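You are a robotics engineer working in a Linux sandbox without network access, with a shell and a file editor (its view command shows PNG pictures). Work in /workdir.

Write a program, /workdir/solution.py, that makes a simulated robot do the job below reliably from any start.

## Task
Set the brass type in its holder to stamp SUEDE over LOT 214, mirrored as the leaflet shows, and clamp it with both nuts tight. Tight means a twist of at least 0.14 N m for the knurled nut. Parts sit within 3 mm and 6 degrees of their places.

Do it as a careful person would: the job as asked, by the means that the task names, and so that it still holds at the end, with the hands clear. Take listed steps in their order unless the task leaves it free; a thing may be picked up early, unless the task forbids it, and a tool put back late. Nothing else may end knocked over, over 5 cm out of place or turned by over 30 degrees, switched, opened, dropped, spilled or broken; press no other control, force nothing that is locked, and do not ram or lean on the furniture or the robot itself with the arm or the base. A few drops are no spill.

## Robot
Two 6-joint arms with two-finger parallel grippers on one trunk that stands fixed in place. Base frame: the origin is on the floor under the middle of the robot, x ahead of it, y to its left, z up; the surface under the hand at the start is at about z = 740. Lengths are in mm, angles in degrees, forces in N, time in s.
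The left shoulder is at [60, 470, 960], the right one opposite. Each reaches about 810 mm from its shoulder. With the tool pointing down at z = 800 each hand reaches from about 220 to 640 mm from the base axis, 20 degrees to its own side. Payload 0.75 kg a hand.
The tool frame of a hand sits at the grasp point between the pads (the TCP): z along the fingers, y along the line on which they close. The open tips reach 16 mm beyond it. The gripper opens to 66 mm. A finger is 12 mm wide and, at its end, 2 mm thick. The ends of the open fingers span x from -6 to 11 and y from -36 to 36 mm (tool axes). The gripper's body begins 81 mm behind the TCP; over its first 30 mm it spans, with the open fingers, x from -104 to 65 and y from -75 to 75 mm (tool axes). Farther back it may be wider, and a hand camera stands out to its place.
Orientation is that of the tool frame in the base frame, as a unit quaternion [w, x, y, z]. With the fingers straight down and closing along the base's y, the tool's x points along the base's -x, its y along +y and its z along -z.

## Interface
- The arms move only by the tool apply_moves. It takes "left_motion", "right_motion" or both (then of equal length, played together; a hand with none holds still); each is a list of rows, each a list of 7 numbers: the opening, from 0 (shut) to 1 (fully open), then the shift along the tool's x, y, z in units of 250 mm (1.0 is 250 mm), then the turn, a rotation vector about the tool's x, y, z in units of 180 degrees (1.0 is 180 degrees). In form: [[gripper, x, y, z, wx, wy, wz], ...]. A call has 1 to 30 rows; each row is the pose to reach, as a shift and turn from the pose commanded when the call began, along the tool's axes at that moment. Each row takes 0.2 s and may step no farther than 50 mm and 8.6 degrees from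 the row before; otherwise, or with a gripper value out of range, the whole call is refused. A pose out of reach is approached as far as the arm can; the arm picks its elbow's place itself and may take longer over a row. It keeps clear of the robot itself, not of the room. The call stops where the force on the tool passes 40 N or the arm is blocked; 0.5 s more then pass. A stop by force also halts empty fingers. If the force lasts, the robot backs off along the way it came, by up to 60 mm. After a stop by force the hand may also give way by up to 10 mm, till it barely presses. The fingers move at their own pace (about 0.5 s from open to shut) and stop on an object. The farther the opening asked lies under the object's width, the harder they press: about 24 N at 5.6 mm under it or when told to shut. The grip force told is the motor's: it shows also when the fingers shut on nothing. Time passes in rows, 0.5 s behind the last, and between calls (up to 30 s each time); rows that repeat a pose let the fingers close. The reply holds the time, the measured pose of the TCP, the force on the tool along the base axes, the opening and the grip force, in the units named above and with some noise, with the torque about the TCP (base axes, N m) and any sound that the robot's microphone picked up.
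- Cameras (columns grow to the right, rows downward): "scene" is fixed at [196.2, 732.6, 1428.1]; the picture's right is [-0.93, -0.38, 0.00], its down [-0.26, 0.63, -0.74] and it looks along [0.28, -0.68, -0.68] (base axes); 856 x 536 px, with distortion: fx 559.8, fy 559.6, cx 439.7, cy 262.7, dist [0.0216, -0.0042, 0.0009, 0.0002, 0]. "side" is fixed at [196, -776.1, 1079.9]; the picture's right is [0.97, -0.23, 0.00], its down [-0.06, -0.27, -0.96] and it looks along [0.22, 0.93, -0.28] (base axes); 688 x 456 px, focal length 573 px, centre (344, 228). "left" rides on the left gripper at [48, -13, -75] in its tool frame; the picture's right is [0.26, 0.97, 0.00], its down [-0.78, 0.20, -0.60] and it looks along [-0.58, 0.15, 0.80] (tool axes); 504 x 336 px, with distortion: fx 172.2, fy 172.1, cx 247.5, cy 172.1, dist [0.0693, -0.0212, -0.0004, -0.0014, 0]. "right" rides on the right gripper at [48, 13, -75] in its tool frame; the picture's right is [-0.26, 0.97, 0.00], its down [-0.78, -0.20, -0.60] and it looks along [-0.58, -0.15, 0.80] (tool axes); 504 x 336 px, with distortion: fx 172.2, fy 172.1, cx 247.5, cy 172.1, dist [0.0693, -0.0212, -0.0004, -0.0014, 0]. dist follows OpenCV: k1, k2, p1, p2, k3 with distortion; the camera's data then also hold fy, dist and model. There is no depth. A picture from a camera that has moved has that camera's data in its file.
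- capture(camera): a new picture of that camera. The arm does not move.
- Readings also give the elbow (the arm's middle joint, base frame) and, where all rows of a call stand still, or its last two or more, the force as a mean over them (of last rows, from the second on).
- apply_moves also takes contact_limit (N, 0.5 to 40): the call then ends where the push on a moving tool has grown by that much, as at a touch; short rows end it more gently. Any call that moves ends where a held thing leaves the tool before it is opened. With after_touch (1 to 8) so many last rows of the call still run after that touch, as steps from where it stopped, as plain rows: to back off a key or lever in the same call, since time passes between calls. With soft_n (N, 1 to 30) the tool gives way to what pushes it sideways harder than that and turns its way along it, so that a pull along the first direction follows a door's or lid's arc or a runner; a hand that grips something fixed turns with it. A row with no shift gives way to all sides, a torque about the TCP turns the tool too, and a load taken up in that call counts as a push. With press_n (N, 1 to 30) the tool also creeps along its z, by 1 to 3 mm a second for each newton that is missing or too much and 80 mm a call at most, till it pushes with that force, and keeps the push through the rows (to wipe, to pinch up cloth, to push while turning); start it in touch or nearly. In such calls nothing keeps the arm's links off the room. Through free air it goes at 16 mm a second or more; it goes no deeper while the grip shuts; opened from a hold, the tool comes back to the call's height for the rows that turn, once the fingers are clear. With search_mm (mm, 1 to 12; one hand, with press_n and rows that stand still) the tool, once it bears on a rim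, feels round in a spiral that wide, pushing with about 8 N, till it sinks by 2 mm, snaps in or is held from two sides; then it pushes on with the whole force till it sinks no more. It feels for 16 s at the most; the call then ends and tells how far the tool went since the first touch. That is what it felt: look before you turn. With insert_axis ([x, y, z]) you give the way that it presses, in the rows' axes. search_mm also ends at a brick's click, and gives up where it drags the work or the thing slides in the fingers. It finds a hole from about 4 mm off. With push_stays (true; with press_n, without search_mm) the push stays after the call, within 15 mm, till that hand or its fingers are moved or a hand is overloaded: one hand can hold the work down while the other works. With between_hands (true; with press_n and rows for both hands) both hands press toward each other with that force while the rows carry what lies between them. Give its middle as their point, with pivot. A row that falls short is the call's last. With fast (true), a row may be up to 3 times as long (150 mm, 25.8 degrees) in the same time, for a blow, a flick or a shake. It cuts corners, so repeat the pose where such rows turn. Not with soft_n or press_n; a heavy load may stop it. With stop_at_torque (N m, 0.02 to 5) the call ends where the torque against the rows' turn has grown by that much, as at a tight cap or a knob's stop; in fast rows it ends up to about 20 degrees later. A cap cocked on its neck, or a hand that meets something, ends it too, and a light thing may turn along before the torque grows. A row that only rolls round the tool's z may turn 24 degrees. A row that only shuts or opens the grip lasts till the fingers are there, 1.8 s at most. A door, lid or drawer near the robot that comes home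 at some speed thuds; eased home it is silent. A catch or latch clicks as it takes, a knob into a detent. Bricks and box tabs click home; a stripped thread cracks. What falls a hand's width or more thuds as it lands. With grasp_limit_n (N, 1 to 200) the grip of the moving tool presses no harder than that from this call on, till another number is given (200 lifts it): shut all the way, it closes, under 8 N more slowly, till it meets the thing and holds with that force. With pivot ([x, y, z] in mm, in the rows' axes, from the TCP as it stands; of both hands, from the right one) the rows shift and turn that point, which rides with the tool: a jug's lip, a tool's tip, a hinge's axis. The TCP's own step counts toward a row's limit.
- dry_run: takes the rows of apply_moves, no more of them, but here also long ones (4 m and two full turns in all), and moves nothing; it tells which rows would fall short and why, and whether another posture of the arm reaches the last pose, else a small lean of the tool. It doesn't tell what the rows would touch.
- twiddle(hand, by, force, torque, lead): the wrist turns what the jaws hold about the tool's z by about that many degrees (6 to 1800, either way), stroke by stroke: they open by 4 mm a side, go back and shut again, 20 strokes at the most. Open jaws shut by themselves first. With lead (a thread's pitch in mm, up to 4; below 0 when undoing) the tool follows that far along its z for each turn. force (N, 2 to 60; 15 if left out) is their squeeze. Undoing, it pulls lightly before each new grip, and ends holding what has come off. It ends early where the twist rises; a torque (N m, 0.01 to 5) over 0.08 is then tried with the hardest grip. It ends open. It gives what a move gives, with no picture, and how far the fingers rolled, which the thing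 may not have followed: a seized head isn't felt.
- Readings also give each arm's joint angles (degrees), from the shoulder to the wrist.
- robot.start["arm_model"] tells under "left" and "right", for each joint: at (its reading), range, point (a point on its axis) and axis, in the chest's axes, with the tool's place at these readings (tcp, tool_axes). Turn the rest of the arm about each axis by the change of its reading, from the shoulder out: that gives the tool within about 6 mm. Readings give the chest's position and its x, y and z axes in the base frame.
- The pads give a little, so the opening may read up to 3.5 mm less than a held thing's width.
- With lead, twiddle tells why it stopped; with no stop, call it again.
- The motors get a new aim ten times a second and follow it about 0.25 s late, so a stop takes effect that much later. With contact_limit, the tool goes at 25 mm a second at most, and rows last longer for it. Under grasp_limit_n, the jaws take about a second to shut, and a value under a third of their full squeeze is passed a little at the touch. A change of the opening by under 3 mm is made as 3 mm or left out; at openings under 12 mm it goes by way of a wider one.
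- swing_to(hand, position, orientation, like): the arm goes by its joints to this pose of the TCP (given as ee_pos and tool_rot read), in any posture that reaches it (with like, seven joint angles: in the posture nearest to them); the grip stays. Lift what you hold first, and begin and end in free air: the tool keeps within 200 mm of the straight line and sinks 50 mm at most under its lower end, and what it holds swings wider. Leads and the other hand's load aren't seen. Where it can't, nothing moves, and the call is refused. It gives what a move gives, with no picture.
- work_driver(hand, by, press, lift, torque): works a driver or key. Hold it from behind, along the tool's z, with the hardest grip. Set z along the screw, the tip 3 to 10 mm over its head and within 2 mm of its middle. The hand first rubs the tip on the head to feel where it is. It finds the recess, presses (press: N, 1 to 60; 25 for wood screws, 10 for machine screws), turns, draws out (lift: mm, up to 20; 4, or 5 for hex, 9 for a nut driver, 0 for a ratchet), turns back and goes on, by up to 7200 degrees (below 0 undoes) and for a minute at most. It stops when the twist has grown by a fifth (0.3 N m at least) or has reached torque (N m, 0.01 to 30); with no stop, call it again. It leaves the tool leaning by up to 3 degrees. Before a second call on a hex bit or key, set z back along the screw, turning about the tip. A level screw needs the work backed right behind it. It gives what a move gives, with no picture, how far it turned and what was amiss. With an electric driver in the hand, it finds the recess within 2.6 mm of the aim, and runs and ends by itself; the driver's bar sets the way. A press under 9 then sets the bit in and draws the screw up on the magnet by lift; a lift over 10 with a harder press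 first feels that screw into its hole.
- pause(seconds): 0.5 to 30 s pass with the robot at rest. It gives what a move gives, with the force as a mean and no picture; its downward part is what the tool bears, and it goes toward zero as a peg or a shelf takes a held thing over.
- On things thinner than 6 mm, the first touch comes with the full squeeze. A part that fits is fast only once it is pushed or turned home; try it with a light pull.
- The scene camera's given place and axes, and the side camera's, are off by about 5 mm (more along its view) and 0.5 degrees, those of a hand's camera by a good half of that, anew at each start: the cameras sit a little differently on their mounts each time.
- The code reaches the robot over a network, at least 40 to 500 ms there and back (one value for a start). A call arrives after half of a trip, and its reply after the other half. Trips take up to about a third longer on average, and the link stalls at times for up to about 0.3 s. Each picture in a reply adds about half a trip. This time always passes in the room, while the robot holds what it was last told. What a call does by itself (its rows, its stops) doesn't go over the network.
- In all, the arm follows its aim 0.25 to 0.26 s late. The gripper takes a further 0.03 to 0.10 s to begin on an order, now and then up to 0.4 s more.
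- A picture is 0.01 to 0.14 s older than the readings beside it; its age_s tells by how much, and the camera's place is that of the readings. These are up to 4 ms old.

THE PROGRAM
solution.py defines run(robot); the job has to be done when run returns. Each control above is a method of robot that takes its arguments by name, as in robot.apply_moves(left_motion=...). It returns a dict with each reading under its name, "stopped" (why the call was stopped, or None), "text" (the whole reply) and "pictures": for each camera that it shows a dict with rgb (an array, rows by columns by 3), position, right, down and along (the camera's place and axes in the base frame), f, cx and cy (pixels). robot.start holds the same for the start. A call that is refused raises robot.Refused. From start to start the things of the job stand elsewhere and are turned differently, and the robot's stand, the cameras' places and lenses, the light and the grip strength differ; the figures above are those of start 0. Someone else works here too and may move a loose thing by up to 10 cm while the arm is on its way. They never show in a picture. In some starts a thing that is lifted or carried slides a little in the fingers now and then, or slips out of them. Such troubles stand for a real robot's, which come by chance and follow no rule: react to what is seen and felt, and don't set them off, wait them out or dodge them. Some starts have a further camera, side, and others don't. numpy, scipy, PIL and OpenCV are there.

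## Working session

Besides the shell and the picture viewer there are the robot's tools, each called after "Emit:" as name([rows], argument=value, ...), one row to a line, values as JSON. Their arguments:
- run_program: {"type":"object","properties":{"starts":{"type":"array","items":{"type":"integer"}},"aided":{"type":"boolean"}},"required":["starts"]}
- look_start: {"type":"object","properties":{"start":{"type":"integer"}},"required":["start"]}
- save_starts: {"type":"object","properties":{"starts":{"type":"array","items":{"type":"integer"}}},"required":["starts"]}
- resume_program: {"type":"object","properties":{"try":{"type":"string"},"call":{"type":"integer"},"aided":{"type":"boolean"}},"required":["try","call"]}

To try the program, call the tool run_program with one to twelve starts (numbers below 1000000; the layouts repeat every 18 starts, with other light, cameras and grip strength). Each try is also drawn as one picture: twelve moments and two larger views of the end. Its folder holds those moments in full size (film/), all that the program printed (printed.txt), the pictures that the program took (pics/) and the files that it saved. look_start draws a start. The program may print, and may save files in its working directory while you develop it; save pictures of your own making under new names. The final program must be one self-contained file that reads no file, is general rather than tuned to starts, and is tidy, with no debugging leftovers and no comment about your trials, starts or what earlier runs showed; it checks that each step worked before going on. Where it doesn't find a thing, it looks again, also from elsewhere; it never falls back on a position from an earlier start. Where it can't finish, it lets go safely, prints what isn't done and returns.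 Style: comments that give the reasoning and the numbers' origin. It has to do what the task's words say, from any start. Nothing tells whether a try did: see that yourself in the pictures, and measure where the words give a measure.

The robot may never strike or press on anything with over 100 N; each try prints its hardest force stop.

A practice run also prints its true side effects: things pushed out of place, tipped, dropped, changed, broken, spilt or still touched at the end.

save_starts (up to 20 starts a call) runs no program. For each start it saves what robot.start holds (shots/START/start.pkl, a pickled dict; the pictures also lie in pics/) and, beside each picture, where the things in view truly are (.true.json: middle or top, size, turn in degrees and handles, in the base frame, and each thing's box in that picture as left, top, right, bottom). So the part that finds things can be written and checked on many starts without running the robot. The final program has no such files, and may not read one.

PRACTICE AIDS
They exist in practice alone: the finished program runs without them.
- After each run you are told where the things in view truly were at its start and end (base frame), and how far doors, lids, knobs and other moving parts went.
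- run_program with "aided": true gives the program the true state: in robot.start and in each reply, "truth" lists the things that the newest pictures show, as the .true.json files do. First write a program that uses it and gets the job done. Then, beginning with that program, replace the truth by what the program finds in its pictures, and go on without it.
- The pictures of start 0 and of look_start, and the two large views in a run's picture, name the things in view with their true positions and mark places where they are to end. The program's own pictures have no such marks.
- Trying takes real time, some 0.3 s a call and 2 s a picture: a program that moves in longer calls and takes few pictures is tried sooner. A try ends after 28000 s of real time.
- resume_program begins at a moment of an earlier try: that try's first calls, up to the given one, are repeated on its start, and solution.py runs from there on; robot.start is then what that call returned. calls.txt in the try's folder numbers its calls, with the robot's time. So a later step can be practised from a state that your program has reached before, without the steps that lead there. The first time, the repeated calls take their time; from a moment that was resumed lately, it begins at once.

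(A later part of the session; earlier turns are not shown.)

```bash
cd /workdir && cat src/80_job.py src/dev.py build.sh
```

```text
# ---------------------------------------------------------------- the job

# The leaflet's two lines, with the red stripe toward the setter: each is set from right to left.
LINES = {ROW_Y: ("S", "U", "E", "D", "E"), -ROW_Y: ("L", "O", "T", "spacer", "2", "1", "4")}
SYMMETRIC = ("O", "1", "spacer", "bar")         # the same after a half turn
GLYPH_TOP = 13 + FACE - POCKET_DEPTH            # heights over the holder's top
NUT_HOME, NUT_ON_TIP = BAR_HEIGHT + NUT_HEIGHT / 2, 16.3
PITCH = 1.0
# Over the 0.14 N m asked by the reading's friction and twice its scatter, and under the 0.3 at
# which a nut rolls out of the pads. Past its seat a nut takes 0.015 N m more for each degree.
TIGHT = 0.23
# Places to try in turn (mm) where a hole does not find its stud at once.
FEELING = [0 * Z] + [about(Z, 135 * k) @ X * (0.6 + 0.08 * k) for k in range(8)]


class Job(Handler):

    def __init__(self, robot):
        super().__init__(robot)
        self.placed = {}        # the thing last put at each place of the holder

    def at_place(self, place):
        thing = self.placed.get(place)
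        return thing if thing in self.fitted else None

    def fit(self, place, thing):
        self.placed[place] = thing
        self.fitted.append(thing)
        return thing

    def local(self, T):
        return inv(self.holder.T) @ T

    def find(self, name):
        """A loose thing by its name. Type that lies with its face hidden is stood up and read."""
        kind, searched = "type" if name in SORTS else name, False
        while not (things := [thing for thing in self.loose if thing.name == name]):
            unread = [thing for thing in self.loose if thing.name == kind]
            if unread:
                likeliest = min(unread, key=lambda thing: abs(np.ptp(thing.shape.corners[:, 0]) - WIDTH[name]))
                self.put_down(self.fetch(likeliest, []))
            elif searched:
                raise Trouble(f"no {name} was found")
            else:
                searched = True
                self.search_everywhere(kind)
        return things[0]

    # ---- a load over its seat, which is a pose in the holder's axes

    def tool_for(self, seat, shift):
        return self.holder.T @ shifted(seat, shift) @ inv(self.held.T)

    def offset(self, seat):
        return (self.local(self.active.tool @ self.held.T) - seat)[:3, 3]

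    def bring(self, thing, goals, aside=0, lean_cost=1.0):
        """Carries a thing to above one of the goals, or to that far aside; returns that goal."""
        if thing.name in SYMMETRIC:
            goals = [goal @ pose(R=about(Z, half)) for goal in goals for half in (0, 180)]
        goal = self.local(self.fetch(thing, [self.holder.T @ goal for goal in goals], lean_cost).target)
        arm = self.active
        self.travel(arm, self.hover(arm, self.tool_for(goal, aside), arm.gap))
        view = arm.look()
        self.check_load(view)
        self.check_holder([view])
        return goal

    def look_over(self, seat, shift):
        """A last look at load and holder from nearly the final posture, where the arm's errors
        are the same."""
        arm = self.active
        goal = self.tool_for(seat, shift)
        arm.approach(goal, Z * max((arm.tool - goal)[2, 3] - 4, 7), learning=0.5)
        view = arm.look()
        self.check_load(view)
        self.check_holder([view])

    # ---- the type

    @staticmethod
    def seat_of(y, index):
        """The rows are 1.4 mm shorter than their pockets; each piece is pushed to the right."""
        *before, name = LINES[y][:index + 1]
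        x = POCKET_END - sum(WIDTH[other] for other in before) - WIDTH[name] / 2
        return pose([x, y, -POCKET_DEPTH - SHAPES[name].corners[:, 2].min()])

    def clear_holder(self, y, index):
        """Takes off what has fallen onto the holder, and what stands in the row after a gap."""
        for thing in filter(None, (self.at_place((y, later)) for later in range(index, len(LINES[y])))):
            self.fitted.remove(thing)
            self.loose.append(thing)
        while strays := [thing for thing in self.loose
                         if thing.name != "bar" and self.holder.beside(thing.at[:2]) < 0]:
            self.put_down(self.fetch(min(strays, key=lambda thing: self.local(thing.T)[0, 3]), []))

    def set_piece(self, y, index):
        """A piece comes down 6 mm clear of its neighbour and is then slid up to it. The last one
        has no such room: it closes up the row while over the rim, and slides down the neighbour."""
        self.clear_holder(y, index)
        name, seat, outward = LINES[y][index], self.seat_of(y, index), np.sign(y) * Y
        last = index == len(LINES[y]) - 1
        short = index and (self.local(self.at_place((y, index - 1)).T) - self.seat_of(y, index - 1))[0, 3]
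        clear = (min(short, 0) - 6) * X
        goal = self.bring(self.find(name), [shifted(seat, 4.5 * Z if last else clear + X)], clear if last else -X)
        seat, arm = pose(seat[:3, 3], goal[:3, :3]), self.active
        along = self.holder.T[:3, 0] * last
        down = along / 3 - Z

        for tries, across in enumerate(2 * (0.1, 0.7, -0.5, 0.1, 1.3, -1.1)):
            if tries % 3 == 0:
                self.look_over(seat, clear + (POCKET_DEPTH + 4) * Z)
            shift = across * outward + ((0.7 + 0.3 * tries) * X if last else clear)
            over = self.tool_for(seat, shift + (POCKET_DEPTH + 2) * Z)
            arm.settle(over, -6 * down, 0.6 if last else 0.8, 1.2, against=along)
            start = self.offset(seat)  # DEV
            arm.nudge(shifted(over, 8 * down))
            say('  over', start, 'down', self.offset(seat), 'trim', arm.trim)  # DEV
            if self.offset(seat)[2] < POCKET_DEPTH - 2.5:
                break
        else:
            raise Trouble(f"the {name} does not go into its pocket")
        # Onto the floor, up to its neighbour, and out to the wall to leave the bar the most room.
        for depth in (1.5, 3.5):
            arm.nudge(self.tool_for(seat, 1.5 * X + 2 * outward - depth * Z))
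            say('  slid', self.offset(seat))  # DEV
            if self.offset(seat)[2] < 1.5:
                break
        if self.offset(seat)[2] > POCKET_DEPTH - 2.5:
            raise Trouble(f"the {name} does not stay in its pocket")
        short = min(self.offset(seat)[0], 0)
        self.fit((y, index), self.let_go()).T = self.holder.T @ shifted(seat, short * X)
        for earlier in range(index):
            thing = self.at_place((y, earlier))
            thing.T = pose(apply(self.holder.T, self.seat_of(y, earlier)[:3, 3]), thing.T[:3, :3])
        self.check_pieces([arm.look()], [(y, index)])

    def check_pieces(self, views, places):
        """Raises Lost for a piece that also further pictures do not show well seated."""
        self.check_holder(views)
        for place in places:
            thing, shown = self.at_place(place), views
            while not self.well_seated(shown, thing, self.seat_of(*place)):
                if len(shown) > len(views) + 2:
                    raise Lost(thing)
                shown = self.look_round(thing.at, 110, 1, shown)

    def well_seated(self, views, thing, seat):
        views = [self.screened(view, thing) for view in views]
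        T, score = refine(views, thing.shape, thing.T, (2, 1, 1, 2, 2, 3))
        there = score > 0.15 if thing.name == "spacer" else glyph_match(views, thing.name, T) > 0.75
        miss = self.local(T) @ inv(seat)
        say('  seated', thing.name, (self.local(T) - seat)[:3, 3], round(tilt(miss), 1), round(wrap(yaw(miss), 180), 1), round(score, 2), thing.name != 'spacer' and round(glyph_match(views, thing.name, T), 2), len(views))  # DEV
        # Until its row is closed up, a piece may stand some way short of its seat.
        if there and (abs((self.local(T) - seat)[:3, 3] + 3 * X) < [5.5, 1.8, 1.8]).all() and max(
                tilt(miss), abs(wrap(yaw(miss), 180))) < 5:
            thing.T = T
            return True
        return False

    def set_next_piece(self):
        """True when none is lacking and pictures from three sides show them all well seated."""
        places = [(y, index) for y, names in LINES.items() for index in range(len(names))]
        for place in places:
            if not self.at_place(place):
                say('PIECE', LINES[place[0]][place[1]]); checkpoint(self, f'piece{places.index(place)}')  # DEV
                self.set_piece(*place)
                return False
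        self.check_pieces(self.look_round(self.holder.at, 120, 3), places)
        return True

    def set_type(self):
        if not any(self.insist(self.set_next_piece) for _ in range(40)):
            raise Trouble("the type does not stay in its place")

    # ---- the bar

    def measure_bar(self, bar, guesses):
        """Fits the bar to a close picture of each end, starting from the best of the guesses."""
        views = [self.look_at(apply(bar.T, x * X), 110) for x in (STUD_X, -STUD_X)]
        screened = [self.screened(view, bar) for view in views]
        T, score = max((refine(screened, bar.shape, guess, (3, 3, 1, 2, 1, 3)) for guess in guesses),
                       key=lambda fit: fit[1])
        say('  bar', apply(self.local(T), [[82, 0, 0], [-82, 0, 0]]).ravel(), round(score, 2), truth_miss(self, 'bar', T))  # DEV
        if score < 0.3:
            raise Lost(bar)
        bar.T = T
        if bar in self.fitted:
            self.check_holder(views)
            bar.T = T

    def drop_bar(self):
        """The fingers have to stay above the glyphs, so the bar falls the last bit onto its studs."""
        bar = self.find("bar")
        self.measure_bar(bar, [bar.T])
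        seat = self.bring(bar, [pose([0, 0, 32])])
        arm = self.active
        points = np.vstack([finger_points(arm.gap + RELEASE, [0]).reshape(-1, 3), self.load_points()])
        lowest = apply(self.local(self.tool_for(seat, 0)), points)[:, 2].min()
        height = (GLYPH_TOP + 1.2 - lowest) * Z
        self.look_over(seat, height + 2 * Z)
        arm.settle(self.tool_for(seat, height), 6 * Z, 0.4, 0.7, hold=12)       # hold: let it creep first
        say('  drop from', self.offset(seat) + [0, 0, 32])  # DEV
        self.fit("bar", self.let_go())

    def guide_bar(self, bar, holes):
        """Takes the bar by its higher end, beyond the type, and feels it onto its studs."""
        high = np.argmax(holes[:, 2])
        lower = shifted(bar.T, -min(holes[high, 2] - BAR_HEIGHT, 8) * Z)
        move = Planner(self, bar, pinches(bar, (68, -68)[high]), [lower]).first_move()
        if not move:
            raise Lost(bar, "cannot be taken by its end")
        arm, T = move.arm, self.grasp(bar, move)
        if T is None:
            return
        start = self.local(arm.tool)
        holes = apply(start @ T, [STUD_X * X, -STUD_X * X])
        span = holes[0] - holes[1]
        straight = pose(R=about(Z, -deg(np.arctan(span[1] / span[0])))) @ pose(-holes.mean(0) * [1, 1, 0])
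        fall = holes[high, 2] - BAR_HEIGHT / 2
        for shift in FEELING:
            over = self.holder.T @ shifted(straight @ start, shift + Z)
            arm.approach(over, 4 * Z)
            arm.nudge(shifted(over, -min(fall, 12) * Z))
            say('  guided', (self.local(arm.tool) - straight @ start)[:3, 3], fall)  # DEV
            if (start - self.local(arm.tool))[2, 3] > min(fall, 12) - 4:
                break
        self.let_go()

    def set_bar(self):
        if not self.at_place("bar"):
            self.drop_bar()
        bar = self.at_place("bar")
        for _ in range(5):
            # Each end lies on the holder, on its stud's tip or on the type.
            heights = np.array([0, STUD_HEIGHT, GLYPH_TOP + 1]) + BAR_HEIGHT / 2
            self.measure_bar(bar, [self.holder.T @ pose([0, 0, (a + b) / 2], turn(Y * (b - a) / 2 / STUD_X))
                                   for a, b in itertools.product(heights, repeat=2)])
            holes = apply(self.local(bar.T), [STUD_X * X, -STUD_X * X])
            if holes[:, 2].max() < BAR_HEIGHT / 2 + 1.8:
                return
            self.guide_bar(bar, holes)
        raise Trouble("the bar does not go down over its studs")

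    # ---- the nuts

    def start_nut(self, x):
        """Sets a nut on the stud's tip, into whose chamfer it sinks by 2.5 mm, and turns it on."""
        seat = self.bring(self.find("nut"), [pose([x, 0, NUT_ON_TIP], about(Z, degrees) @ about(X, flip))
                                             for degrees in range(0, 360, 20) for flip in (0, 180)],
                          lean_cost=30)
        arm, landings = self.active, []
        for tries, shift in enumerate(FEELING):
            if tries % 3 == 0:
                self.look_over(seat, 6 * Z)
            arm.settle(self.tool_for(seat, shift + 4 * Z), 6 * Z, 0.4, 0.9)
            over = self.offset(seat)  # DEV
            arm.nudge(self.tool_for(seat, shift - 2 * Z))
            say('  over', over, 'down', self.offset(seat))  # DEV
            landings.append(self.offset(seat)[2])
            if landings[-1] < max(1.1, max(landings) - 2):
                break
        else:
            raise Trouble("the nut does not find its stud")
        self.held = None
        nut = self.fit(x, Thing("nut", self.holder.T @ pose([x, 0, NUT_ON_TIP])))
        rolls = self.free_rolls(arm, arm.joints_for(arm.tool), nut)
        if rolls[0] - 10 < deg(arm.q[5]) < rolls[1]:
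            arm.spin(rolls[1] - deg(arm.q[5]), stop_at_torque=0.2)
        arm.grip(NUT + RELEASE + 1)

    def free_rolls(self, arm, q, nut):
        """The widest range of the wrist's roll in which the hand is clear and its pads stay
        within 5 degrees of upright."""
        rolls = np.arange(-160, 161, 4)
        poses = np.array([arm.tool_at(np.r_[q[:5], rad(roll)]) for roll in rolls])
        free = ((arm.slack(poses) > -3) & (abs(poses[:, 2, 1]) < np.sin(rad(5)))
                & (self.room(poses, NUT + RELEASE + 1, [nut, self.at_place("bar")]) > 1))
        runs, _ = ndimage.label(free)
        widest = rolls[runs == np.argmax(np.bincount(runs, free))]
        return (widest[0], widest[-1]) if free.any() else (0, 0)

    def stroke_for(self, nut):
        """The arm, the tool's pose at the start of a stroke and the stroke's length in degrees.
        The tool's axis goes through the nut, and leans only as far as the reach demands."""
        for lean, arm in itertools.product(range(30), sorted(self.arms, key=lambda arm: arm is not self.active)):
            outward = unit((nut.at - arm.shoulder) * [1, 1, 0])
            T = pose(nut.at, about(np.cross(outward, Z), lean) @ from_above(np.cross(Z, outward)))
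            q = arm.joints_for(T @ pose((2 - TIP) * Z))
            if (q[:5] > LOWEST[:5]).all() and (q[:5] < HIGHEST[:5]).all():
                first, last = self.free_rolls(arm, q, nut)
                if last - first > 20:
                    # The fingertips' lowest corner stays 2 mm above the nut's underside.
                    T = arm.tool_at(np.r_[q[:5], rad(first)])
                    lowest = apply(T, finger_points(NUT, [0]).reshape(-1, 3))[:, 2].min()
                    return arm, T @ pose(Z * (lowest - nut.at[2] + NUT_HEIGHT / 2 - 2)), last - first
        raise Trouble("the nut cannot be reached")

    def measure_nut(self, view, nut):
        """Its height over the holder, to about 0.5 mm."""
        self.check_holder([view])
        T, score = refine([view], nut.shape, nut.T, (0.3, 0.3, 2, 1, 1, 0.01))
        say('  nut', self.local(T)[:3, 3], round(score, 2), truth_miss(self, 'nut', T))  # DEV
        if score < 0.2 or not looks_like([view], nut):
            raise Lost(nut)
        return self.local(T)[2, 3]

    def tighten(self, arm, stroke):
        """Turns in small steps until the twist says tight (True) or the stroke is used up."""
        twists = [0, 0, 0]
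        while stroke > 0:
            step = 2 if twists[-1] > 0.1 else 7
            arm.spin(step)
            stroke -= step
            twists.append(arm.twist)
            if np.mean(twists[-3:]) > TIGHT:
                say('  twists', np.array(twists[-12:]), arm.gap)  # DEV
                return True
        say('  twists', np.array(twists[3:]).mean(), np.array(twists[3:]).max(), arm.gap)  # DEV
        return False

    def set_nut(self, x):
        if not self.at_place(x):
            self.start_nut(x)
        nut, turned = self.at_place(x), 0
        while turned < 360 * ((NUT_ON_TIP - NUT_HOME) / PITCH + 4):
            arm, start, stroke = self.stroke_for(nut)
            if arm is self.active and norm((arm.tool - start)[:3, 3]) < 8 and arm.tool[:3, 2] @ start[:3, 2] > 0.998:
                arm.nudge(shifted(arm.tool, 5 * Z), 3)
                arm.spin(deg(arm.joints_for(start) - arm.q)[5])
            else:
                self.let_go()
                self.travel(arm, self.hover(arm, start), NUT + RELEASE + 1)
                self.check_holder([arm.look()])
                arm.approach(shifted(self.stroke_for(nut)[1], 4 * Z), 16 * Z, learning=0.5)
            height = self.measure_nut(arm.look(), nut)
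            nut.T = self.holder.T @ pose([x, 0, max(height, NUT_HOME)])
            arm.settle(self.stroke_for(nut)[1], 5 * Z, 0.7, 0.9, hold=6)
            arm.grip(0)
            say('  stroke', arm.name, 'lean', round(180 - tilt(arm.tool)), stroke, 'gap', arm.gap, apply(self.local(arm.tool), TIP * Z) - x * X)  # DEV
            if not NUT - 4.5 < arm.gap < NUT + 1:
                raise Trouble("the fingers missed the nut")
            # Quickly while it is surely off the bar, then feeling for the twist.
            quick = np.clip((height - NUT_HOME - 0.9) / PITCH * 360, 0, stroke)
            if quick > 0:
                arm.spin(quick, stop_at_torque=0.2)
            tight = quick < stroke and self.tighten(arm, stroke - quick)
            arm.grip(NUT + RELEASE + 1)
            turned += stroke
            nut.T = self.holder.T @ pose([x, 0, max(height - stroke / 360 * PITCH, NUT_HOME)])
            if tight:
                if self.measure_nut(arm.look(), nut) > NUT_HOME + 1.5:
                    raise Trouble("a nut binds before it meets the bar")
                self.let_go()
                return
        raise Trouble("a nut does not get tight")


def run(robot):
    job = Job(robot)
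    steps = [("finding the parts", lambda: job.insist(job.survey)),
             ("setting the type", job.set_type),
             ("laying on the bar", lambda: job.insist(job.set_bar)),
             ("tightening the first nut", lambda: job.insist(job.set_nut, STUD_X)),
             ("tightening the second nut", lambda: job.insist(job.set_nut, -STUD_X))]
    try:
        while steps:
            say('STEP', steps[0][0]); job.layout and checkpoint(job, steps[0][0])  # DEV
            steps[0][1]()
            steps.pop(0)
    except Trouble as trouble:
        print(f"Not done: {', '.join(name for name, _ in steps)} ({trouble}).")
    job.astray.clear()
    try:
        job.insist(job.stand_back)
    except Trouble as trouble:
        print(f"The hand could not be taken clear ({trouble}).")

# ---- development only
import pickle, time, traceback, builtins
np.set_printoptions(precision=2,suppress=True,linewidth=170)
class Spy:
    def __init__(s,r): s.r=r; s.start=r.start; s.Refused=r.Refused; s.log=[('start',{},r.start)]; s.truth=r.start.get('truth'); s.now=0
    def __getattr__(s,name):
        def call(**kw):
            rep=getattr(s.r,name)(**kw); slim=dict(rep,pictures={c:{k:v for k,v in p.items() if k!='rgb'} for c,p in rep.get('pictures',{}).items()})
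            s.log.append((name,kw,slim)); s.now=rep.get('time_s',s.now); return rep
        return call
VIEWS=[]; DUMP={}; SPY=[]
def say(*a):
    with open('say.txt','a') as f: builtins.print(f'[{len(SPY[0].log)-1} {SPY[0].now:.0f}s]',*a,file=f)
_look=Arm.look
def look(self,*a,**k):
    v=_look(self,*a,**k); v.meta=dict(call=len(self.robot.log)-1,T=v.T,arm=self.name,gains=self.gains,gap=self.gap,cam=self.camera,q=v.q,located=v.located); VIEWS.append(v.meta); return v
Arm.look=look
_place=Arm.place
def place(self,v):
    _place(self,v)
    if hasattr(v,'meta'): v.meta.update(T=v.T,cam=self.camera)
Arm.place=place
FOLLOW=DUMP['follow']=[]
_follow=Arm.follow
def follow(self,path,opening=None,ease=True,learning=.35,**o):
    q0,free=self.q,learning>0; _follow(self,path,opening,ease,learning,**o)
    FOLLOW.append(dict(call=len(self.robot.log)-1,arm=self.name,q0=q0,path=path,q=self.q,bias=self.bias.copy(),ease=ease,free=free,cmd=self.command,shoulder=self.shoulder))
Arm.follow=follow
def state_of(b):
    th=lambda t:t and dict(name=t.name,T=t.T,score=t.score,parts=[(p.outline,p.z0,p.z1) for p in t.shape.parts])
    L=b.layout
    return dict(fits=[a.fit.copy() for a in b.arms],sight=[list(a.sightings) for a in b.arms],bias=[a.bias.copy() for a in b.arms],
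        layout=L and dict(low=L.low,high=L.high,middle=L.middle,front=L.front,fixtures=[th(t) for t in L.fixtures]),
        holder=th(b.holder),rest=th(b.rest),loose=[th(t) for t in b.loose],fitted=[th(t) for t in b.fitted])
def checkpoint(b,key,**more):
    th=lambda t:t and dict(name=t.name,T=t.T,score=t.score,parts=[(p.outline,p.z0,p.z1) for p in t.shape.parts])
    s=state_of(b); s.update(call=len(b.robot.log)-1,held=th(b.held),active=b.active and b.active.name,more=more,origin=b.origin,placed={k:b.fitted.index(t) for k,t in b.placed.items() if t in b.fitted},
        arms=[{k:copy.deepcopy(v) for k,v in a.__dict__.items() if k not in('robot','reply')} for a in b.arms],
        plain={k:copy.deepcopy(v) for k,v in b.__dict__.items() if k not in('placed','astray','robot','arms','layout','holder','rest','loose','fitted','active','held','random') and isinstance(v,(int,float,dict,set,list,tuple))})
    DUMP[key]=s
def thing_of(t):
    if t is None: return None
    if t['name'] in SHAPES: return Thing(t['name'],t['T'],score=t['score'])
    parts=[Prism(*p) for p in t['parts']]
    return Thing(t['name'],t['T'],Shape(parts,[p.edges(1.8) if t['name']=='type' else p.edges(200) for p in parts]),t['score'])
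def restore(spy,s):
    b=Job.__new__(Job); b.robot=spy; b.arms=[]; b.random=np.random.default_rng(0); b.__dict__.update(s.get('plain',{}))
    for a in s['arms']:
        arm=Arm.__new__(Arm); arm.__dict__.update(a); arm.robot=spy; b.arms.append(arm)
        if arm.name+'_ee_pos' in spy.start: arm.take(spy.start)
    L=b.layout=Layout.__new__(Layout); L.__dict__.update(s['layout']); L.fixtures=[thing_of(t) for t in L.fixtures]
    L.leaflet=L.fixtures[0]; L.boards=[t for t in L.fixtures if t.name=='board']
    b.holder,b.rest,b.held=(thing_of(s[k]) for k in ('holder','rest','held'))
    b.loose=[thing_of(t) for t in s['loose']]; b.fitted=[thing_of(t) for t in s['fitted']]
    b.astray=[]; b.placed={k:b.fitted[i] for k,i in s.get('placed',{}).items()}; b.origin=s.get('origin')
    b.active={a.name:a for a in b.arms}.get(s['active']); return b
def dump(spy):
    import resource
    say('END cpu',round(time.process_time()),'MB',resource.getrusage(0).ru_maxrss//1024)
    pickle.dump(dict(log=spy.log,views=VIEWS,dump=DUMP),open('log.pkl','wb'))
def truth_miss(b,name,T):
    """estimate minus the nearest true thing, in the frame tied to the holder"""
    rep=b.robot.log[-1][2]
    if not rep.get('truth'): return ''
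    th=rep['truth']; th=th['things'] if isinstance(th,dict) else th
    h=[t for t in th if 'holder' in t['name']]
    if h and 'off' not in DUMP and b.holder: DUMP['off']=(apply(b.holder.T,[0,-3.1,0])-h[0]['centre'])*[1,1,0]
    if 'off' not in DUMP or not th: return ''
    t=min(th,key=lambda t:norm(T[:3,3]-DUMP['off']-t['centre']))
    return f"true{T[:3,3]-DUMP['off']-t['centre']} yaw {wrap(yaw(T)-t['yaw'],180):.0f} tilt {tilt(T):.0f}/{t['tilt']}"
real_run=run
def main(spy): real_run(spy)
def run(robot):
    spy=Spy(robot); SPY.append(spy)
    try: main(spy)
    except Exception as e:
        say(traceback.format_exc()); builtins.print('EXC',repr(e)[:100])
    finally: dump(spy)
#!/bin/bash
# build.sh [exp.py ...]: development build; build.sh final: the plain program
cd /workdir
if [ "$1" = final ]; then cat src/[0-9]*.py | grep -v '# DEV$' > solution.py; else cat src/[0-9]*.py src/dev.py "$@" > solution.py; fi
python3 -m py_compile solution.py
```

```bash
cd /workdir && cat src/50_find.py src/55_layout.py; cat lib.py summ.py mkres.py calls.py
```

```text
# ---------------------------------------------------------------- finding things from above

class Plan:
    """A raster over the table; rows run along y, columns along x."""

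    def __init__(self, low, high, cell):
        self.cell = cell
        self.xy = np.stack(np.meshgrid(*(np.arange(a, b, cell) for a, b in zip(low, high))), -1)

    def at_height(self, z):
        return np.dstack([self.xy, np.full(self.xy.shape[:2], z)])

    def painted(self, views, material, z, screen=None):
        """The share of a material at height z; near and steep views count most."""
        points, total, weight = self.at_height(z), 0, 1e-12
        for view in views:
            uv, sight = view.pixels(points), view.eye - points
            w = view.sees(uv) * (100 * sight[..., 2] / (sight ** 2).sum(-1)) ** 4
            if screen:
                w *= ~screen.hides(points.reshape(-1, 3), view.eye).reshape(w.shape)
            total, weight = total + w * sample(view.classes[material], uv), weight + w
        return (total / weight / 255).astype(np.float32)

    def mean_over(self, shares, outline):
        """For each cell, the mean of the shares within an outline about it."""
        half = int(abs(outline).max() / self.cell) + 1
        kernel = np.zeros((2 * half + 1, 2 * half + 1), np.uint8)
        cv2.fillPoly(kernel, [np.int32((outline / self.cell + half) * 16)], 1, shift=4)
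        return cv2.filter2D(shares, -1, np.float32(kernel / kernel.sum()), borderType=cv2.BORDER_CONSTANT)

    def best_place(self, patches, yaws, allowed, z):
        """The pose at which patches (shares, weight, x0, x1, y0, y1) sum highest, and that sum."""
        best = -np.inf, None
        for degrees in yaws:
            R = about(Z, degrees)
            score = allowed * sum(weight * self.mean_over(shares, rectangle(*span) @ R[:2, :2].T)
                                  for shares, weight, *span in patches)
            if score.max() > best[0]:
                best = score.max(), pose([*self.xy.reshape(-1, 2)[score.argmax()], z], R)
        return best[::-1]

    def spots(self, layers, allowed, least):
        """Places, best first, where a patch the size of a piece stands out in one of the layers."""
        score, ring = 0, circle(44, corners=16)
        for shares in layers:
            round_it = np.array([self.mean_over(shares, circle(10, *xy)) for xy in ring])
            strip = np.minimum(round_it[:8], round_it[8:]).max(0)       # goes on at both sides
            score = np.maximum(score, self.mean_over(shares, circle(16)) - np.maximum(round_it.mean(0), strip))
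        score = cv2.GaussianBlur(score, (0, 0), 3 / self.cell)
        peaks = allowed & (score > least) & (score == ndimage.maximum_filter(score, int(24 / self.cell)))
        return list(self.xy[peaks][np.argsort(-score[peaks])])


def windows(image, size):
    """All size x size cuts of a square image, one to a row, and each one's offset in cells."""
    cuts = np.lib.stride_tricks.sliding_window_view(image, (size, size))
    steps = np.arange(len(cuts)) - (len(cuts) - 1) / 2
    return np.float32(cuts.reshape(-1, size * size)), np.stack(np.meshgrid(steps, steps), -1).reshape(-1, 2)


def square(size, cell):
    steps = (np.arange(size) - (size - 1) / 2) * cell
    return np.dstack([*np.meshgrid(steps, steps), np.zeros((size, size))])


# ---- types, by their glyphs

def face_picture(views, T, size, cell):
    """How pale the plane of a type's face is, averaged over the views that show it."""
    points, total, weight = apply(T, square(size, cell) + FACE * Z), 0, 1e-9
    for view in views:
        uv, sight = view.pixels(points), view.eye - T[:3, 3]
        w = view.sees(uv) * max(100 * sight @ T[:3, 2] / (sight @ sight), 0) ** 4
        total, weight = total + w * (sample(view.rgb, uv) @ [0, 1, -0.6]), weight + w
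    return total / weight


@functools.lru_cache(None)
def stencil(name, degrees, size, cell):
    """A glyph with zero mean and unit norm over its face, and that face."""
    R, drawn = about(Z, degrees)[:2, :2], []
    for loops in (GLYPHS[name], [rectangle(0.9 - WIDTH[name] / 2, WIDTH[name] / 2 - 0.9, -7.3, 7.3)]):
        fine = np.zeros((6 * size, 6 * size), np.float32)
        cv2.fillPoly(fine, [np.int32((loop @ R.T / cell + size / 2) * 6) for loop in loops], 1)
        drawn.append(cv2.resize(cv2.GaussianBlur(fine, (0, 0), 2 / cell), (size, size),
                                interpolation=cv2.INTER_AREA).ravel())
    glyph, face = drawn[0], np.float32(drawn[1] > 0.5)
    return unit((glyph - glyph @ face / face.sum()) * face), face


def likeness(cuts, choices, size, cell):
    """Correlation of each cut with each (name, degrees); faint pictures count less."""
    glyphs, faces = (np.array(a).T for a in zip(*(stencil(*c, size, cell) for c in choices)))
    area = faces.sum(0)
    return cuts @ glyphs / np.sqrt(cuts ** 2 @ faces - (cuts @ faces) ** 2 / area + 5 ** 2 * area)


def glyph_match(views, name, T):
    return likeness(face_picture(views, T, 56, 0.4).reshape(1, -1), [(name, 0)], 56, 0.4).item()


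def read_face(views, T, yaws, freedom):
    """The type whose face lies in the plane of T's and within 9 mm of it, scored by its glyph."""
    choices = [(name, degrees) for name in SORTS for degrees in yaws]
    cuts, offsets = windows(face_picture(views, T, 56, 0.75), 32)
    scores = likeness(cuts, choices, 32, 0.75)
    found = []
    for k in np.argsort(-scores.max(0))[:6]:
        name, degrees = choices[k]
        guess = T @ pose([*offsets[scores[:, k].argmax()] * 0.75, 0], about(Z, degrees))
        for flip in (0, 180) if name == "S" else (0,):      # an S nearly fits upside down
            fitted = refine(views, SHAPES[name], guess @ pose(R=about(Z, flip)), freedom, (3, 2, 2, 2))[0]
            found.append(Thing(name, fitted, score=glyph_match(views, name, fitted)))
    return max(found, key=lambda thing: thing.score)


# ---- anything in any posture, by its outline

def resting_ups(shape):
    """The directions, in its own axes, that point up when a shape lies on a flat top."""
    if len(shape.parts) == 1:
        return [Z, X]
    foot, body = shape.parts
    return [Z, X, unit(np.array([0, body.z1 - foot.z1, -(FOOT - BODY) / 2])), -Z]


def resting(shape, up, xy, ground, degrees=0):
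    """The pose with that direction up and the lowest point on the ground."""
    axis = np.cross(up, Z) if abs(up[2]) < 0.999 else X
    R = about(Z, degrees) @ turn(unit(axis) * np.arccos(np.clip(up[2], -1, 1)))
    return pose([*xy, ground - (shape.corners @ up).min()], R)


def leaning_ups(shape):
    """Further directions, about 22 degrees apart; a half turn about z changes no outline."""
    if len(shape.parts) == 1:
        return [about(Y, a) @ Z for a in (22, 45, 68)]
    return [about(Z, b) @ about(Y, a) @ Z for a, count in ((22, 3), (45, 6), (68, 8), (90, 8), (112, 8), (135, 4))
            for b in np.arange(count) * 180 / count]


def colours(views, thing):
    """The share of each material on a thing, over the views that show it."""
    points = np.vstack([solid.mean(0) + k * (solid - solid.mean(0)) for solid in thing.solids for k in (0.4, 0.7)])
    pixels = [view.pixels(points) for view in views]
    pixels = [(view, uv[view.sees(uv)]) for view, uv in zip(views, pixels)]
    count = 255 * max(sum(len(uv) for _, uv in pixels), 1)
    return {material: sum(sample(view.classes[material], uv).sum() for view, uv in pixels if len(uv)) / count
            for material in views[0].classes}


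def looks_like(views, thing):
    share = colours(views, thing)
    return {"type": share["gold"] > 0.15 and share["brass"] > 0.4,
            "nut": share["steel"] > 0.5 and share["gold"] < 0.15,
            "spacer": share["grey"] > 0.2 and share["gold"] < 0.15,
            "bar": max(share["blue"], share["mat"]) > 0.6}[thing.kind]


def outline_scores(views, shape, material, poses):
    """How well each pose's outline, shifted by up to 10 mm, covers the material; and the shifts."""
    centre, size, cell, scores = poses[0][:3, 3], 48, 1.25, 0
    corners = [np.array([apply(T, part.corners) for T in poses]) for part in shape.parts]
    bar = 0.3 if material == "grey" else 0.5        # the spacer's sides mirror the mat
    for view in views:
        uv, eye = view.pixels(square(size + 16, cell) + centre), view.eye - centre
        shares = (sample(view.classes[material], uv) / 255 - bar) * view.sees(uv)
        cuts, offsets = windows(shares * unit(eye)[2], size)
        drawn = np.zeros((len(poses), size, size), np.uint8)
        for part in corners:
            sight = part - view.eye
            flat = (eye[:2] - sight[..., :2] * eye[2] / sight[..., 2:]) / cell + (size - 1) / 2
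            for canvas, points in zip(drawn, np.int32(flat * 16)):
                cv2.fillConvexPoly(canvas, cv2.convexHull(points), 1, shift=4)
        scores = scores + cuts @ np.float32(drawn.reshape(len(poses), -1).T)
    return scores, offsets * cell


def find_posture(views, name, xy, grounds):
    """A nut, the spacer or an unread type near xy, however it lies; scored by its edges."""
    shapes = list(BLANKS.values()) if name == "type" else [SHAPES[name]]
    material = {"type": "brass", "spacer": "grey", "nut": "steel"}[name]
    typical, found = shapes[len(shapes) // 2], []
    for ups, keep in ((resting_ups(typical), 5), (leaning_ups(typical), 4)):
        level = len(ups) == len(resting_ups(typical))
        poses = [resting(typical, up, xy, ground, degrees)
                 for ground in grounds for up in ups for degrees in range(0, 360, 15)]
        scores, offsets = outline_scores(views, typical, material, poses)
        chosen = []
        for k in np.argsort(-scores.max(0)):
            guess = shifted(poses[k], [*offsets[scores[:, k].argmax()], 0])
            if all(abs(guess[:3, :3] - T[:3, :3])[:, 2].max() > 0.3 or abs(guess[2, 3] - T[2, 3]) > 8
                   or (name != "nut" and abs(guess[:3, 0] @ T[:3, 0]) < 0.92) for T in chosen):
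                chosen.append(guess)
                if len(chosen) == keep:
                    break
        for guess, shape in itertools.product(chosen, shapes):
            up = guess[2, :3]
            guess = shifted(guess, Z * ((typical.corners @ up).min() - (shape.corners @ up).min()))
            T, score = refine(views, shape, guess, FLAT if level else LOOSE, axes=np.eye(3))
            found.append(Thing(name, T, shape, score * (1 if level else 0.85)))
    return max(found, key=lambda thing: thing.score)


# ---------------------------------------------------------------- the bench's layout

def leaflet_shape():
    """An A3 sheet that leans back by 16 degrees, as a wedge: x back, y up, z along its edge."""
    wedge = Prism(np.array([[-4.0, 0], [140, 0], [140, 300], [78, 300]]), -213, 213)
    return Shape([wedge], [wedge.edges(50)])


class Layout:
    """The mat and what stays where it is on it, found in pictures from above."""

    def __init__(self, views):
        eyes = np.array([view.eye for view in views])
        plan = Plan(eyes.min(0)[:2] - [120, 200], eyes.max(0)[:2] + [420, 200], 2.0)
        x, y = plan.xy.transpose(2, 0, 1)

        mat = plan.painted(views, "mat", MAT_Z)
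        parts, _ = ndimage.label(ndimage.binary_opening(mat > 0.6, iterations=2))
        areas = np.bincount(parts.ravel())
        cells = plan.xy[(areas[parts] > 0.1 * areas[1:].max(initial=0)) & (parts > 0)]
        if len(cells) < 10000:
            raise Trouble("the mat is not in view")
        self.low, self.high = np.percentile(cells, [0.3, 99.7], axis=0) + [[-1], [1]]
        self.middle = (self.low + self.high) / 2
        on_mat = (abs(plan.xy - self.middle) < (self.high - self.low) / 2).all(-1)

        # The leaflet's white front edge is 420 mm long, with mat before it and at both ends.
        paper = plan.painted(views, "grey", MAT_Z + 3)
        front, score = plan.best_place(
            [(paper, 1, 0, 14, -210, 210), (paper, -1, -12, 0, -210, 210),
             (paper, -0.25, 0, 14, 210, 230), (paper, -0.25, 0, 14, -230, -210)],
            np.arange(-15, 15.1), on_mat & (x > self.middle[0]), MAT_Z)
        if score < 0.4:
            raise Trouble("the leaflet is not in view")
        self.leaflet = Thing("leaflet", front @ pose(R=about(X, 90)), leaflet_shape())
        self.front = front

        wood = plan.painted(views, "wood", BOARD_TOP, self.leaflet)
        self.boards = []
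        for side in (1, -1):
            T, score = plan.best_place([(wood, 1, -55, 55, -106, 106)], np.arange(-15, 15.1),
                                       on_mat & ((y - self.middle[1]) * side > 0), BOARD_TOP)
            if score > 0.6:
                board = box(-55, 55, -106, 106, MAT_Z - BOARD_TOP, 0)
                shape = Shape([board], [outline_marks(board.outline, 0, 5)])
                self.boards.append(Thing("board", refine(views, shape, T, FLAT)[0], shape))

        # The wall, and the neighbours' places: low things in front, their leaflets behind.
        (x0, y0), (x1, y1) = self.low, self.high
        blocks = [box(x1, x1 + 300, y0 - 600, y1 + 600, 0, 2000)]
        for start, end in ((y0 - 600, y0 - 75), (y1 + 55, y1 + 600)):
            blocks += [box(x0, x1, start, end, 0, MAT_Z + 60), box(x0 + 300, x1, start, end, 0, MAT_Z + 320)]
        self.fixtures = [self.leaflet, *self.boards,
                         *(Thing("room", np.eye(4), Shape([b], [b.edges(999)])) for b in blocks)]

    def workspace(self, plan, beyond=0):
        """The cells on the mat, or just beside it, that the leaflet leaves free."""
        local = apply(inv(self.front), plan.at_height(MAT_Z))
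        return ((plan.xy > self.low + [6, -beyond]).all(-1) & (plan.xy < self.high - [30, -beyond]).all(-1)
                & ((local[..., 0] < -12) | (abs(local[..., 1]) > 220)))

    def inside_board(self, xy):
        """How far points lie within a board's outline; negative outside."""
        return np.max([-board.beside(xy) for board in self.boards] + [np.full(np.shape(xy)[:-1], -99)], axis=0)

    def find_holder(self, views):
        plan = Plan(self.low, self.high, 2.0)
        red, grey = (plan.painted(views, name, HOLDER_TOP, self.leaflet) for name in ("red", "grey"))
        T, score = plan.best_place([(red, 1, -40, 40, -43, -35), (grey, 0.5, -95, 95, -30, 38)],
                                   range(0, 360, 5), self.workspace(plan), HOLDER_TOP)
        T, match = refine(views, SHAPES["holder"], T, FLAT)
        return Thing("holder", T, score=match) if score > 0.6 else None

    def find_bar(self, views):
        """On its rest, on the mat or on the holder, whichever fits best."""
        plan, found = Plan(self.low, self.high, 2.0), []
        for z, freedom in ((BAR_ON_REST, FLAT), (MAT_Z + 5, LOOSE), (HOLDER_TOP + 16, LOOSE)):
            blue = plan.painted(views, "blue", z, self.leaflet)
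            T, score = plan.best_place([(blue, 2, -95, 95, -10, 10), (blue, -1, -105, 105, -20, 20)],
                                       range(0, 180, 3), self.workspace(plan), z)
            T, match = refine(views, SHAPES["bar"], T, freedom, (9, 6, 5, 4, 3, 2, 2))
            if score > 0.4:
                found.append(Thing("bar", T, score=match * (1 if freedom is FLAT else 0.85)))
        return max(found, key=lambda bar: bar.score, default=None)
import glob,pickle,sys,json,time
for f in sorted(glob.glob('/workdir/src/[0-9]*.py')): exec(compile(open(f).read(),f,'exec'))
from mont import mont
say=print; truth_miss=lambda *a:''; checkpoint=lambda *a:0
np.set_printoptions(precision=2,suppress=True,linewidth=170)
def load(run,a=0,b=1e9):
    f=sorted(glob.glob(f'/workdir/runs/{run}/log.pkl'))[-1]; d=pickle.load(open(f,'rb')); V=[]
    caps=[i for i,l in enumerate(d['log']) if l[0]=='capture']
    files=sorted(glob.glob(f[:-7]+'pics/*.png'),key=lambda s:int(s.split('/')[-1].split('_')[0])); files=dict(zip(caps[::-1],files[::-1]))
    for m in d['views']:
        if not a<=m['call']<=b: continue
        p=d['log'][m['call']][2]['pictures'][m['arm']]
        v=View(p if 'rgb' in p else dict(p,rgb=cv2.imread(files[m['call']])[...,::-1]),m['gains']); v.__dict__.update(m); v.tool=v.T@inv(v.cam); V.append(v.without(finger_solids(v.tool,v.gap)))
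    return d,V
def bgr(a): return np.ascontiguousarray(np.clip(a,0,255).astype(np.uint8)[...,::-1])
def rect(v,T,x0,x1,y0,y1,s,img=None):
    """plane z=0 of frame T, x to the right, y up"""
    xs,ys=np.arange(x0,x1,s)+s/2,np.arange(y1,y0,-s)-s/2
    P=np.stack([*np.meshgrid(xs,ys),np.zeros((len(ys),len(xs)))],-1)
    return cv2.remap(v.rgb if img is None else img,v.pixels(apply(T,P)).astype(np.float32),None,cv2.INTER_CUBIC)
def gridded(im,x0,x1,y0,y1,s,step=10,gam=1.0,lines=False):
    im=bgr(255*(np.clip(im,0,255)/255)**gam)
    for x in range(int(np.ceil(x0/step))*step,int(x1),step):
        u=int((x-x0)/s); cv2.line(im,(u,0),(u,im.shape[0] if lines else 14),(0,200,255) if x==0 else (0,200,0),1); cv2.putText(im,str(x),(u+1,10),0,.33,(0,0,255))
    for y in range(int(np.ceil(y0/step))*step,int(y1),step):
        u=int((y1-y)/s); cv2.line(im,(0,u),(im.shape[1] if lines else 14,u),(0,200,255) if y==0 else (0,200,0),1); cv2.putText(im,str(y),(0,u-1),0,.33,(0,0,255))
    return im
def stack(vs,T,x0,x1,y0,y1,s,pw=2):
    acc=0;W=0
    xs,ys=np.arange(x0,x1,s)+s/2,np.arange(y1,y0,-s)-s/2
    P=apply(T,np.stack([*np.meshgrid(xs,ys),np.zeros((len(ys),len(xs)))],-1))
    for v in vs:
        uv=v.pixels(P).astype(np.float32); d=v.eye-P; r=norm(d,axis=-1)
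        w=v.sees(uv)*(np.maximum(d@T[:3,2],0)/r**2*100)**pw
        acc=acc+w[...,None]*cv2.remap(v.rgb,uv,None,cv2.INTER_CUBIC); W=W+w
    return (acc/(W[...,None]+1e-9)).astype(np.float32)
def facing(v,c,half=24,n=160):
    """virtual upright camera aimed at c"""
    d=unit(c-v.eye); r=unit(np.cross(d,Z)); u=np.cross(r,d)
    return rect(v,pose(c,np.array([r,u,-d]).T),-half,half,-half,half,2*half/n)
def overlay(v,shape,T,half=22,n=220,gam=.7,c=None):
    c=T[:3,3] if c is None else c
    d=unit(c-v.eye); r=unit(np.cross(d,Z)); u=np.cross(r,d); F=pose(c,np.array([r,u,-d]).T)
    im=bgr(255*(np.clip(rect(v,F,-half,half,-half,half,2*half/n),0,255)/255)**gam)
    if shape is None: return im
    m=shape.marks[~shape.hides(shape.marks[:,:3],apply(inv(T),v.eye))]
    P=apply(inv(F)@T,m[:,:3]); e=apply(inv(F),v.eye); P=P[:,:2]*e[2]/(e[2]-P[:,2:])
    for x,y in P:
        i,j=int((half-y)*n/2/half),int((x+half)*n/2/half)
        if 0<=i<n and 0<=j<n: im[i,j]=(0,0,255) if n<200 else (0,255,0)
    return im
def groups(run):
    d,V=load(run); G={}
    for v in V:
        if v.tag: G.setdefault(tuple(v.tag[1]),[]).append(v)
    out=[]
    for t in d['dump']['truth']:
        c=np.array(t['centre'])+d['dump']['off']
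        vs=[v for k in G for v in G[k] if v.tag[0]==t['name'] and norm(np.array(k)-c)<(3 if t['size'][0]<100 else 100)]
        out.append((t,c,vs))
    return out,V
def thing_of(t):
    if t is None: return None
    if t['name'] in SHAPES: return Thing(t['name'],t['T'],score=t['score'])
    parts=[Prism(*p) for p in t['parts']]
    return Thing(t['name'],t['T'],Shape(parts,[p.edges(5) if t['name']=='type' else p.edges(200) for p in parts]),t['score'])
def bench_of(d,key='state',robot=None):
    s=d['dump'][key]
    class R: start=d['log'][0][2]
    b=Job(robot or R)
    for a,f,si in zip(b.arms,s['fits'],s['sight']): a.fit=f.copy(); a.sightings=list(si)
    L=b.layout=Layout.__new__(Layout); L.__dict__.update(s['layout']); L.fixtures=[thing_of(t) for t in L.fixtures]
    L.leaflet=L.fixtures[0]; L.boards=[t for t in L.fixtures if t.name=='board']
    b.holder,b.rest=(thing_of(s[k]) for k in ('holder','rest'))
    b.loose=[thing_of(t) for t in s['loose']]; b.fitted=[thing_of(t) for t in s['fitted']]
    return b
import sys,re,glob,os
import numpy as np
def summ(d):
    L=open(d+'/say.txt').read().splitlines() if os.path.exists(d+'/say.txt') else []
    pr=open(d+'/printed.txt').read().strip()
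    print('==',os.path.basename(d),L[-1].split(']')[0]+']' if L else '',pr[:300])
    step=''
    for i,l in enumerate(L):
        if 'STEP' in l or 'PIECE' in l: step=l.split('] ')[1]
        if 'TROUBLE' in l: print('  ',step[5:22],'|',l[:170])
        if 'Traceback' in l: print('\n'.join(L[i:][-7:]))
        if '  bar [' in l and len([x for x in L[:i] if '  bar [' in x]): print('  ',l[:110])
        if 'force stop' in l: print('  ',step[5:22],'|',l)
        m=re.search(r'load (\S+) \[ *(\S+) +(\S+) +(\S+) *\]',l)
        if m and abs(float(m.group(4)))>1.1: print('  ',re.sub(' +',' ',l)[:130])
        if 'twists [' in l: print('  ',re.sub(' +',' ',l)[-70:])
    def col(key,pat):
        return [float(m.group(1)) for l in L if key in l for m in [re.search(pat,l)] if m]
    f=lambda v:f'{min(v):.2f}' if v else '-'
    print('   min scores: load',f(col('  load ',r'\] ([\d.]+) gap')),'holder',f(col('  holder ',r' ([-\d.]+) \[(?:True|False)')),
          'nut',f(col('  nut [',r'\] ([-\d.]+)(?: true|\s*$)')),'| spots',sum('  spot ' in l for l in L),'grasps',sum('  grasp ' in l for l in L),'overs',sum('  over ' in l for l in L),'strokes',sum('  stroke ' in l for l in L))
for a in sys.argv[1:]:
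    for d in sorted(glob.glob(f'runs/{a}*'),key=lambda s:int(s.split('start')[1])): summ(d)
# mkres.py RUN key -> res.py with the embedded checkpoint
exec(open('/workdir/lib.py').read()); import base64,zlib
d,V=load(sys.argv[1],0,0); s=d['dump'][sys.argv[2]]
if isinstance(s,tuple):
    call,st,name,cmd,H=s; b=bench_of(dict(d,dump=dict(state=st)))
    for a in b.arms:
        a.take(d['log'][call][2]); a.forget_command()
        if a.name==name:
            v=[v for v in V if v.call<=call][-1]; a.command=cmd; a.opening=0; a.drift=(v.T@inv(a.camera)-a.tool_at(v.q))[:3,3]
    for a,bi in zip(b.arms,st['bias']): a.bias=bi
    s=dict(st,call=call,held=dict(name='nut',T=H,score=1),active=name,more={},arms=[{k:v for k,v in a.__dict__.items() if k not in('robot','reply')} for a in b.arms])
open('res.py','w').write(f"import base64,zlib\nSTATE=pickle.loads(zlib.decompress(base64.b64decode({base64.b64encode(zlib.compress(pickle.dumps(s)))!r})))\n"); print('call',s['call'])
# calls.py run a b [pic.png]: readings of calls a..b, and their pictures
exec(open('/workdir/lib.py').read())
a,b=int(sys.argv[2]),int(sys.argv[3]); d,V=load(sys.argv[1],a,b)
for i,(n,kw,rep) in enumerate(d['log']):
    if a<=i<=b and n!='capture':
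        h=kw.get('hand') or ('left' if 'left_motion' in kw else 'right')
        print(i,n[:5],h[0],len(kw.get(h+'_motion',[])),rep['time_s'],rep[h+'_ee_pos'],'F',rep[h+'_wrist_force'],rep[h+'_finger_gap'],(rep['stopped'] or '')[:150])
vs=[v for v in V if a<=v.call<=b][:6]; print([v.call for v in vs])
if vs:
    s=1 if len(vs)<3 else .66
    ims=[cv2.resize(bgr(255*(np.clip(v.rgb,0,255)/255)**.8),None,fx=s,fy=s,interpolation=cv2.INTER_AREA) for v in vs]
    while len(ims)>3 and len(ims)%3: ims.append(0*ims[0])
    cv2.imwrite('o.png',np.vstack([np.hstack(ims[i:i+3]) for i in range(0,len(ims),3)]))
```

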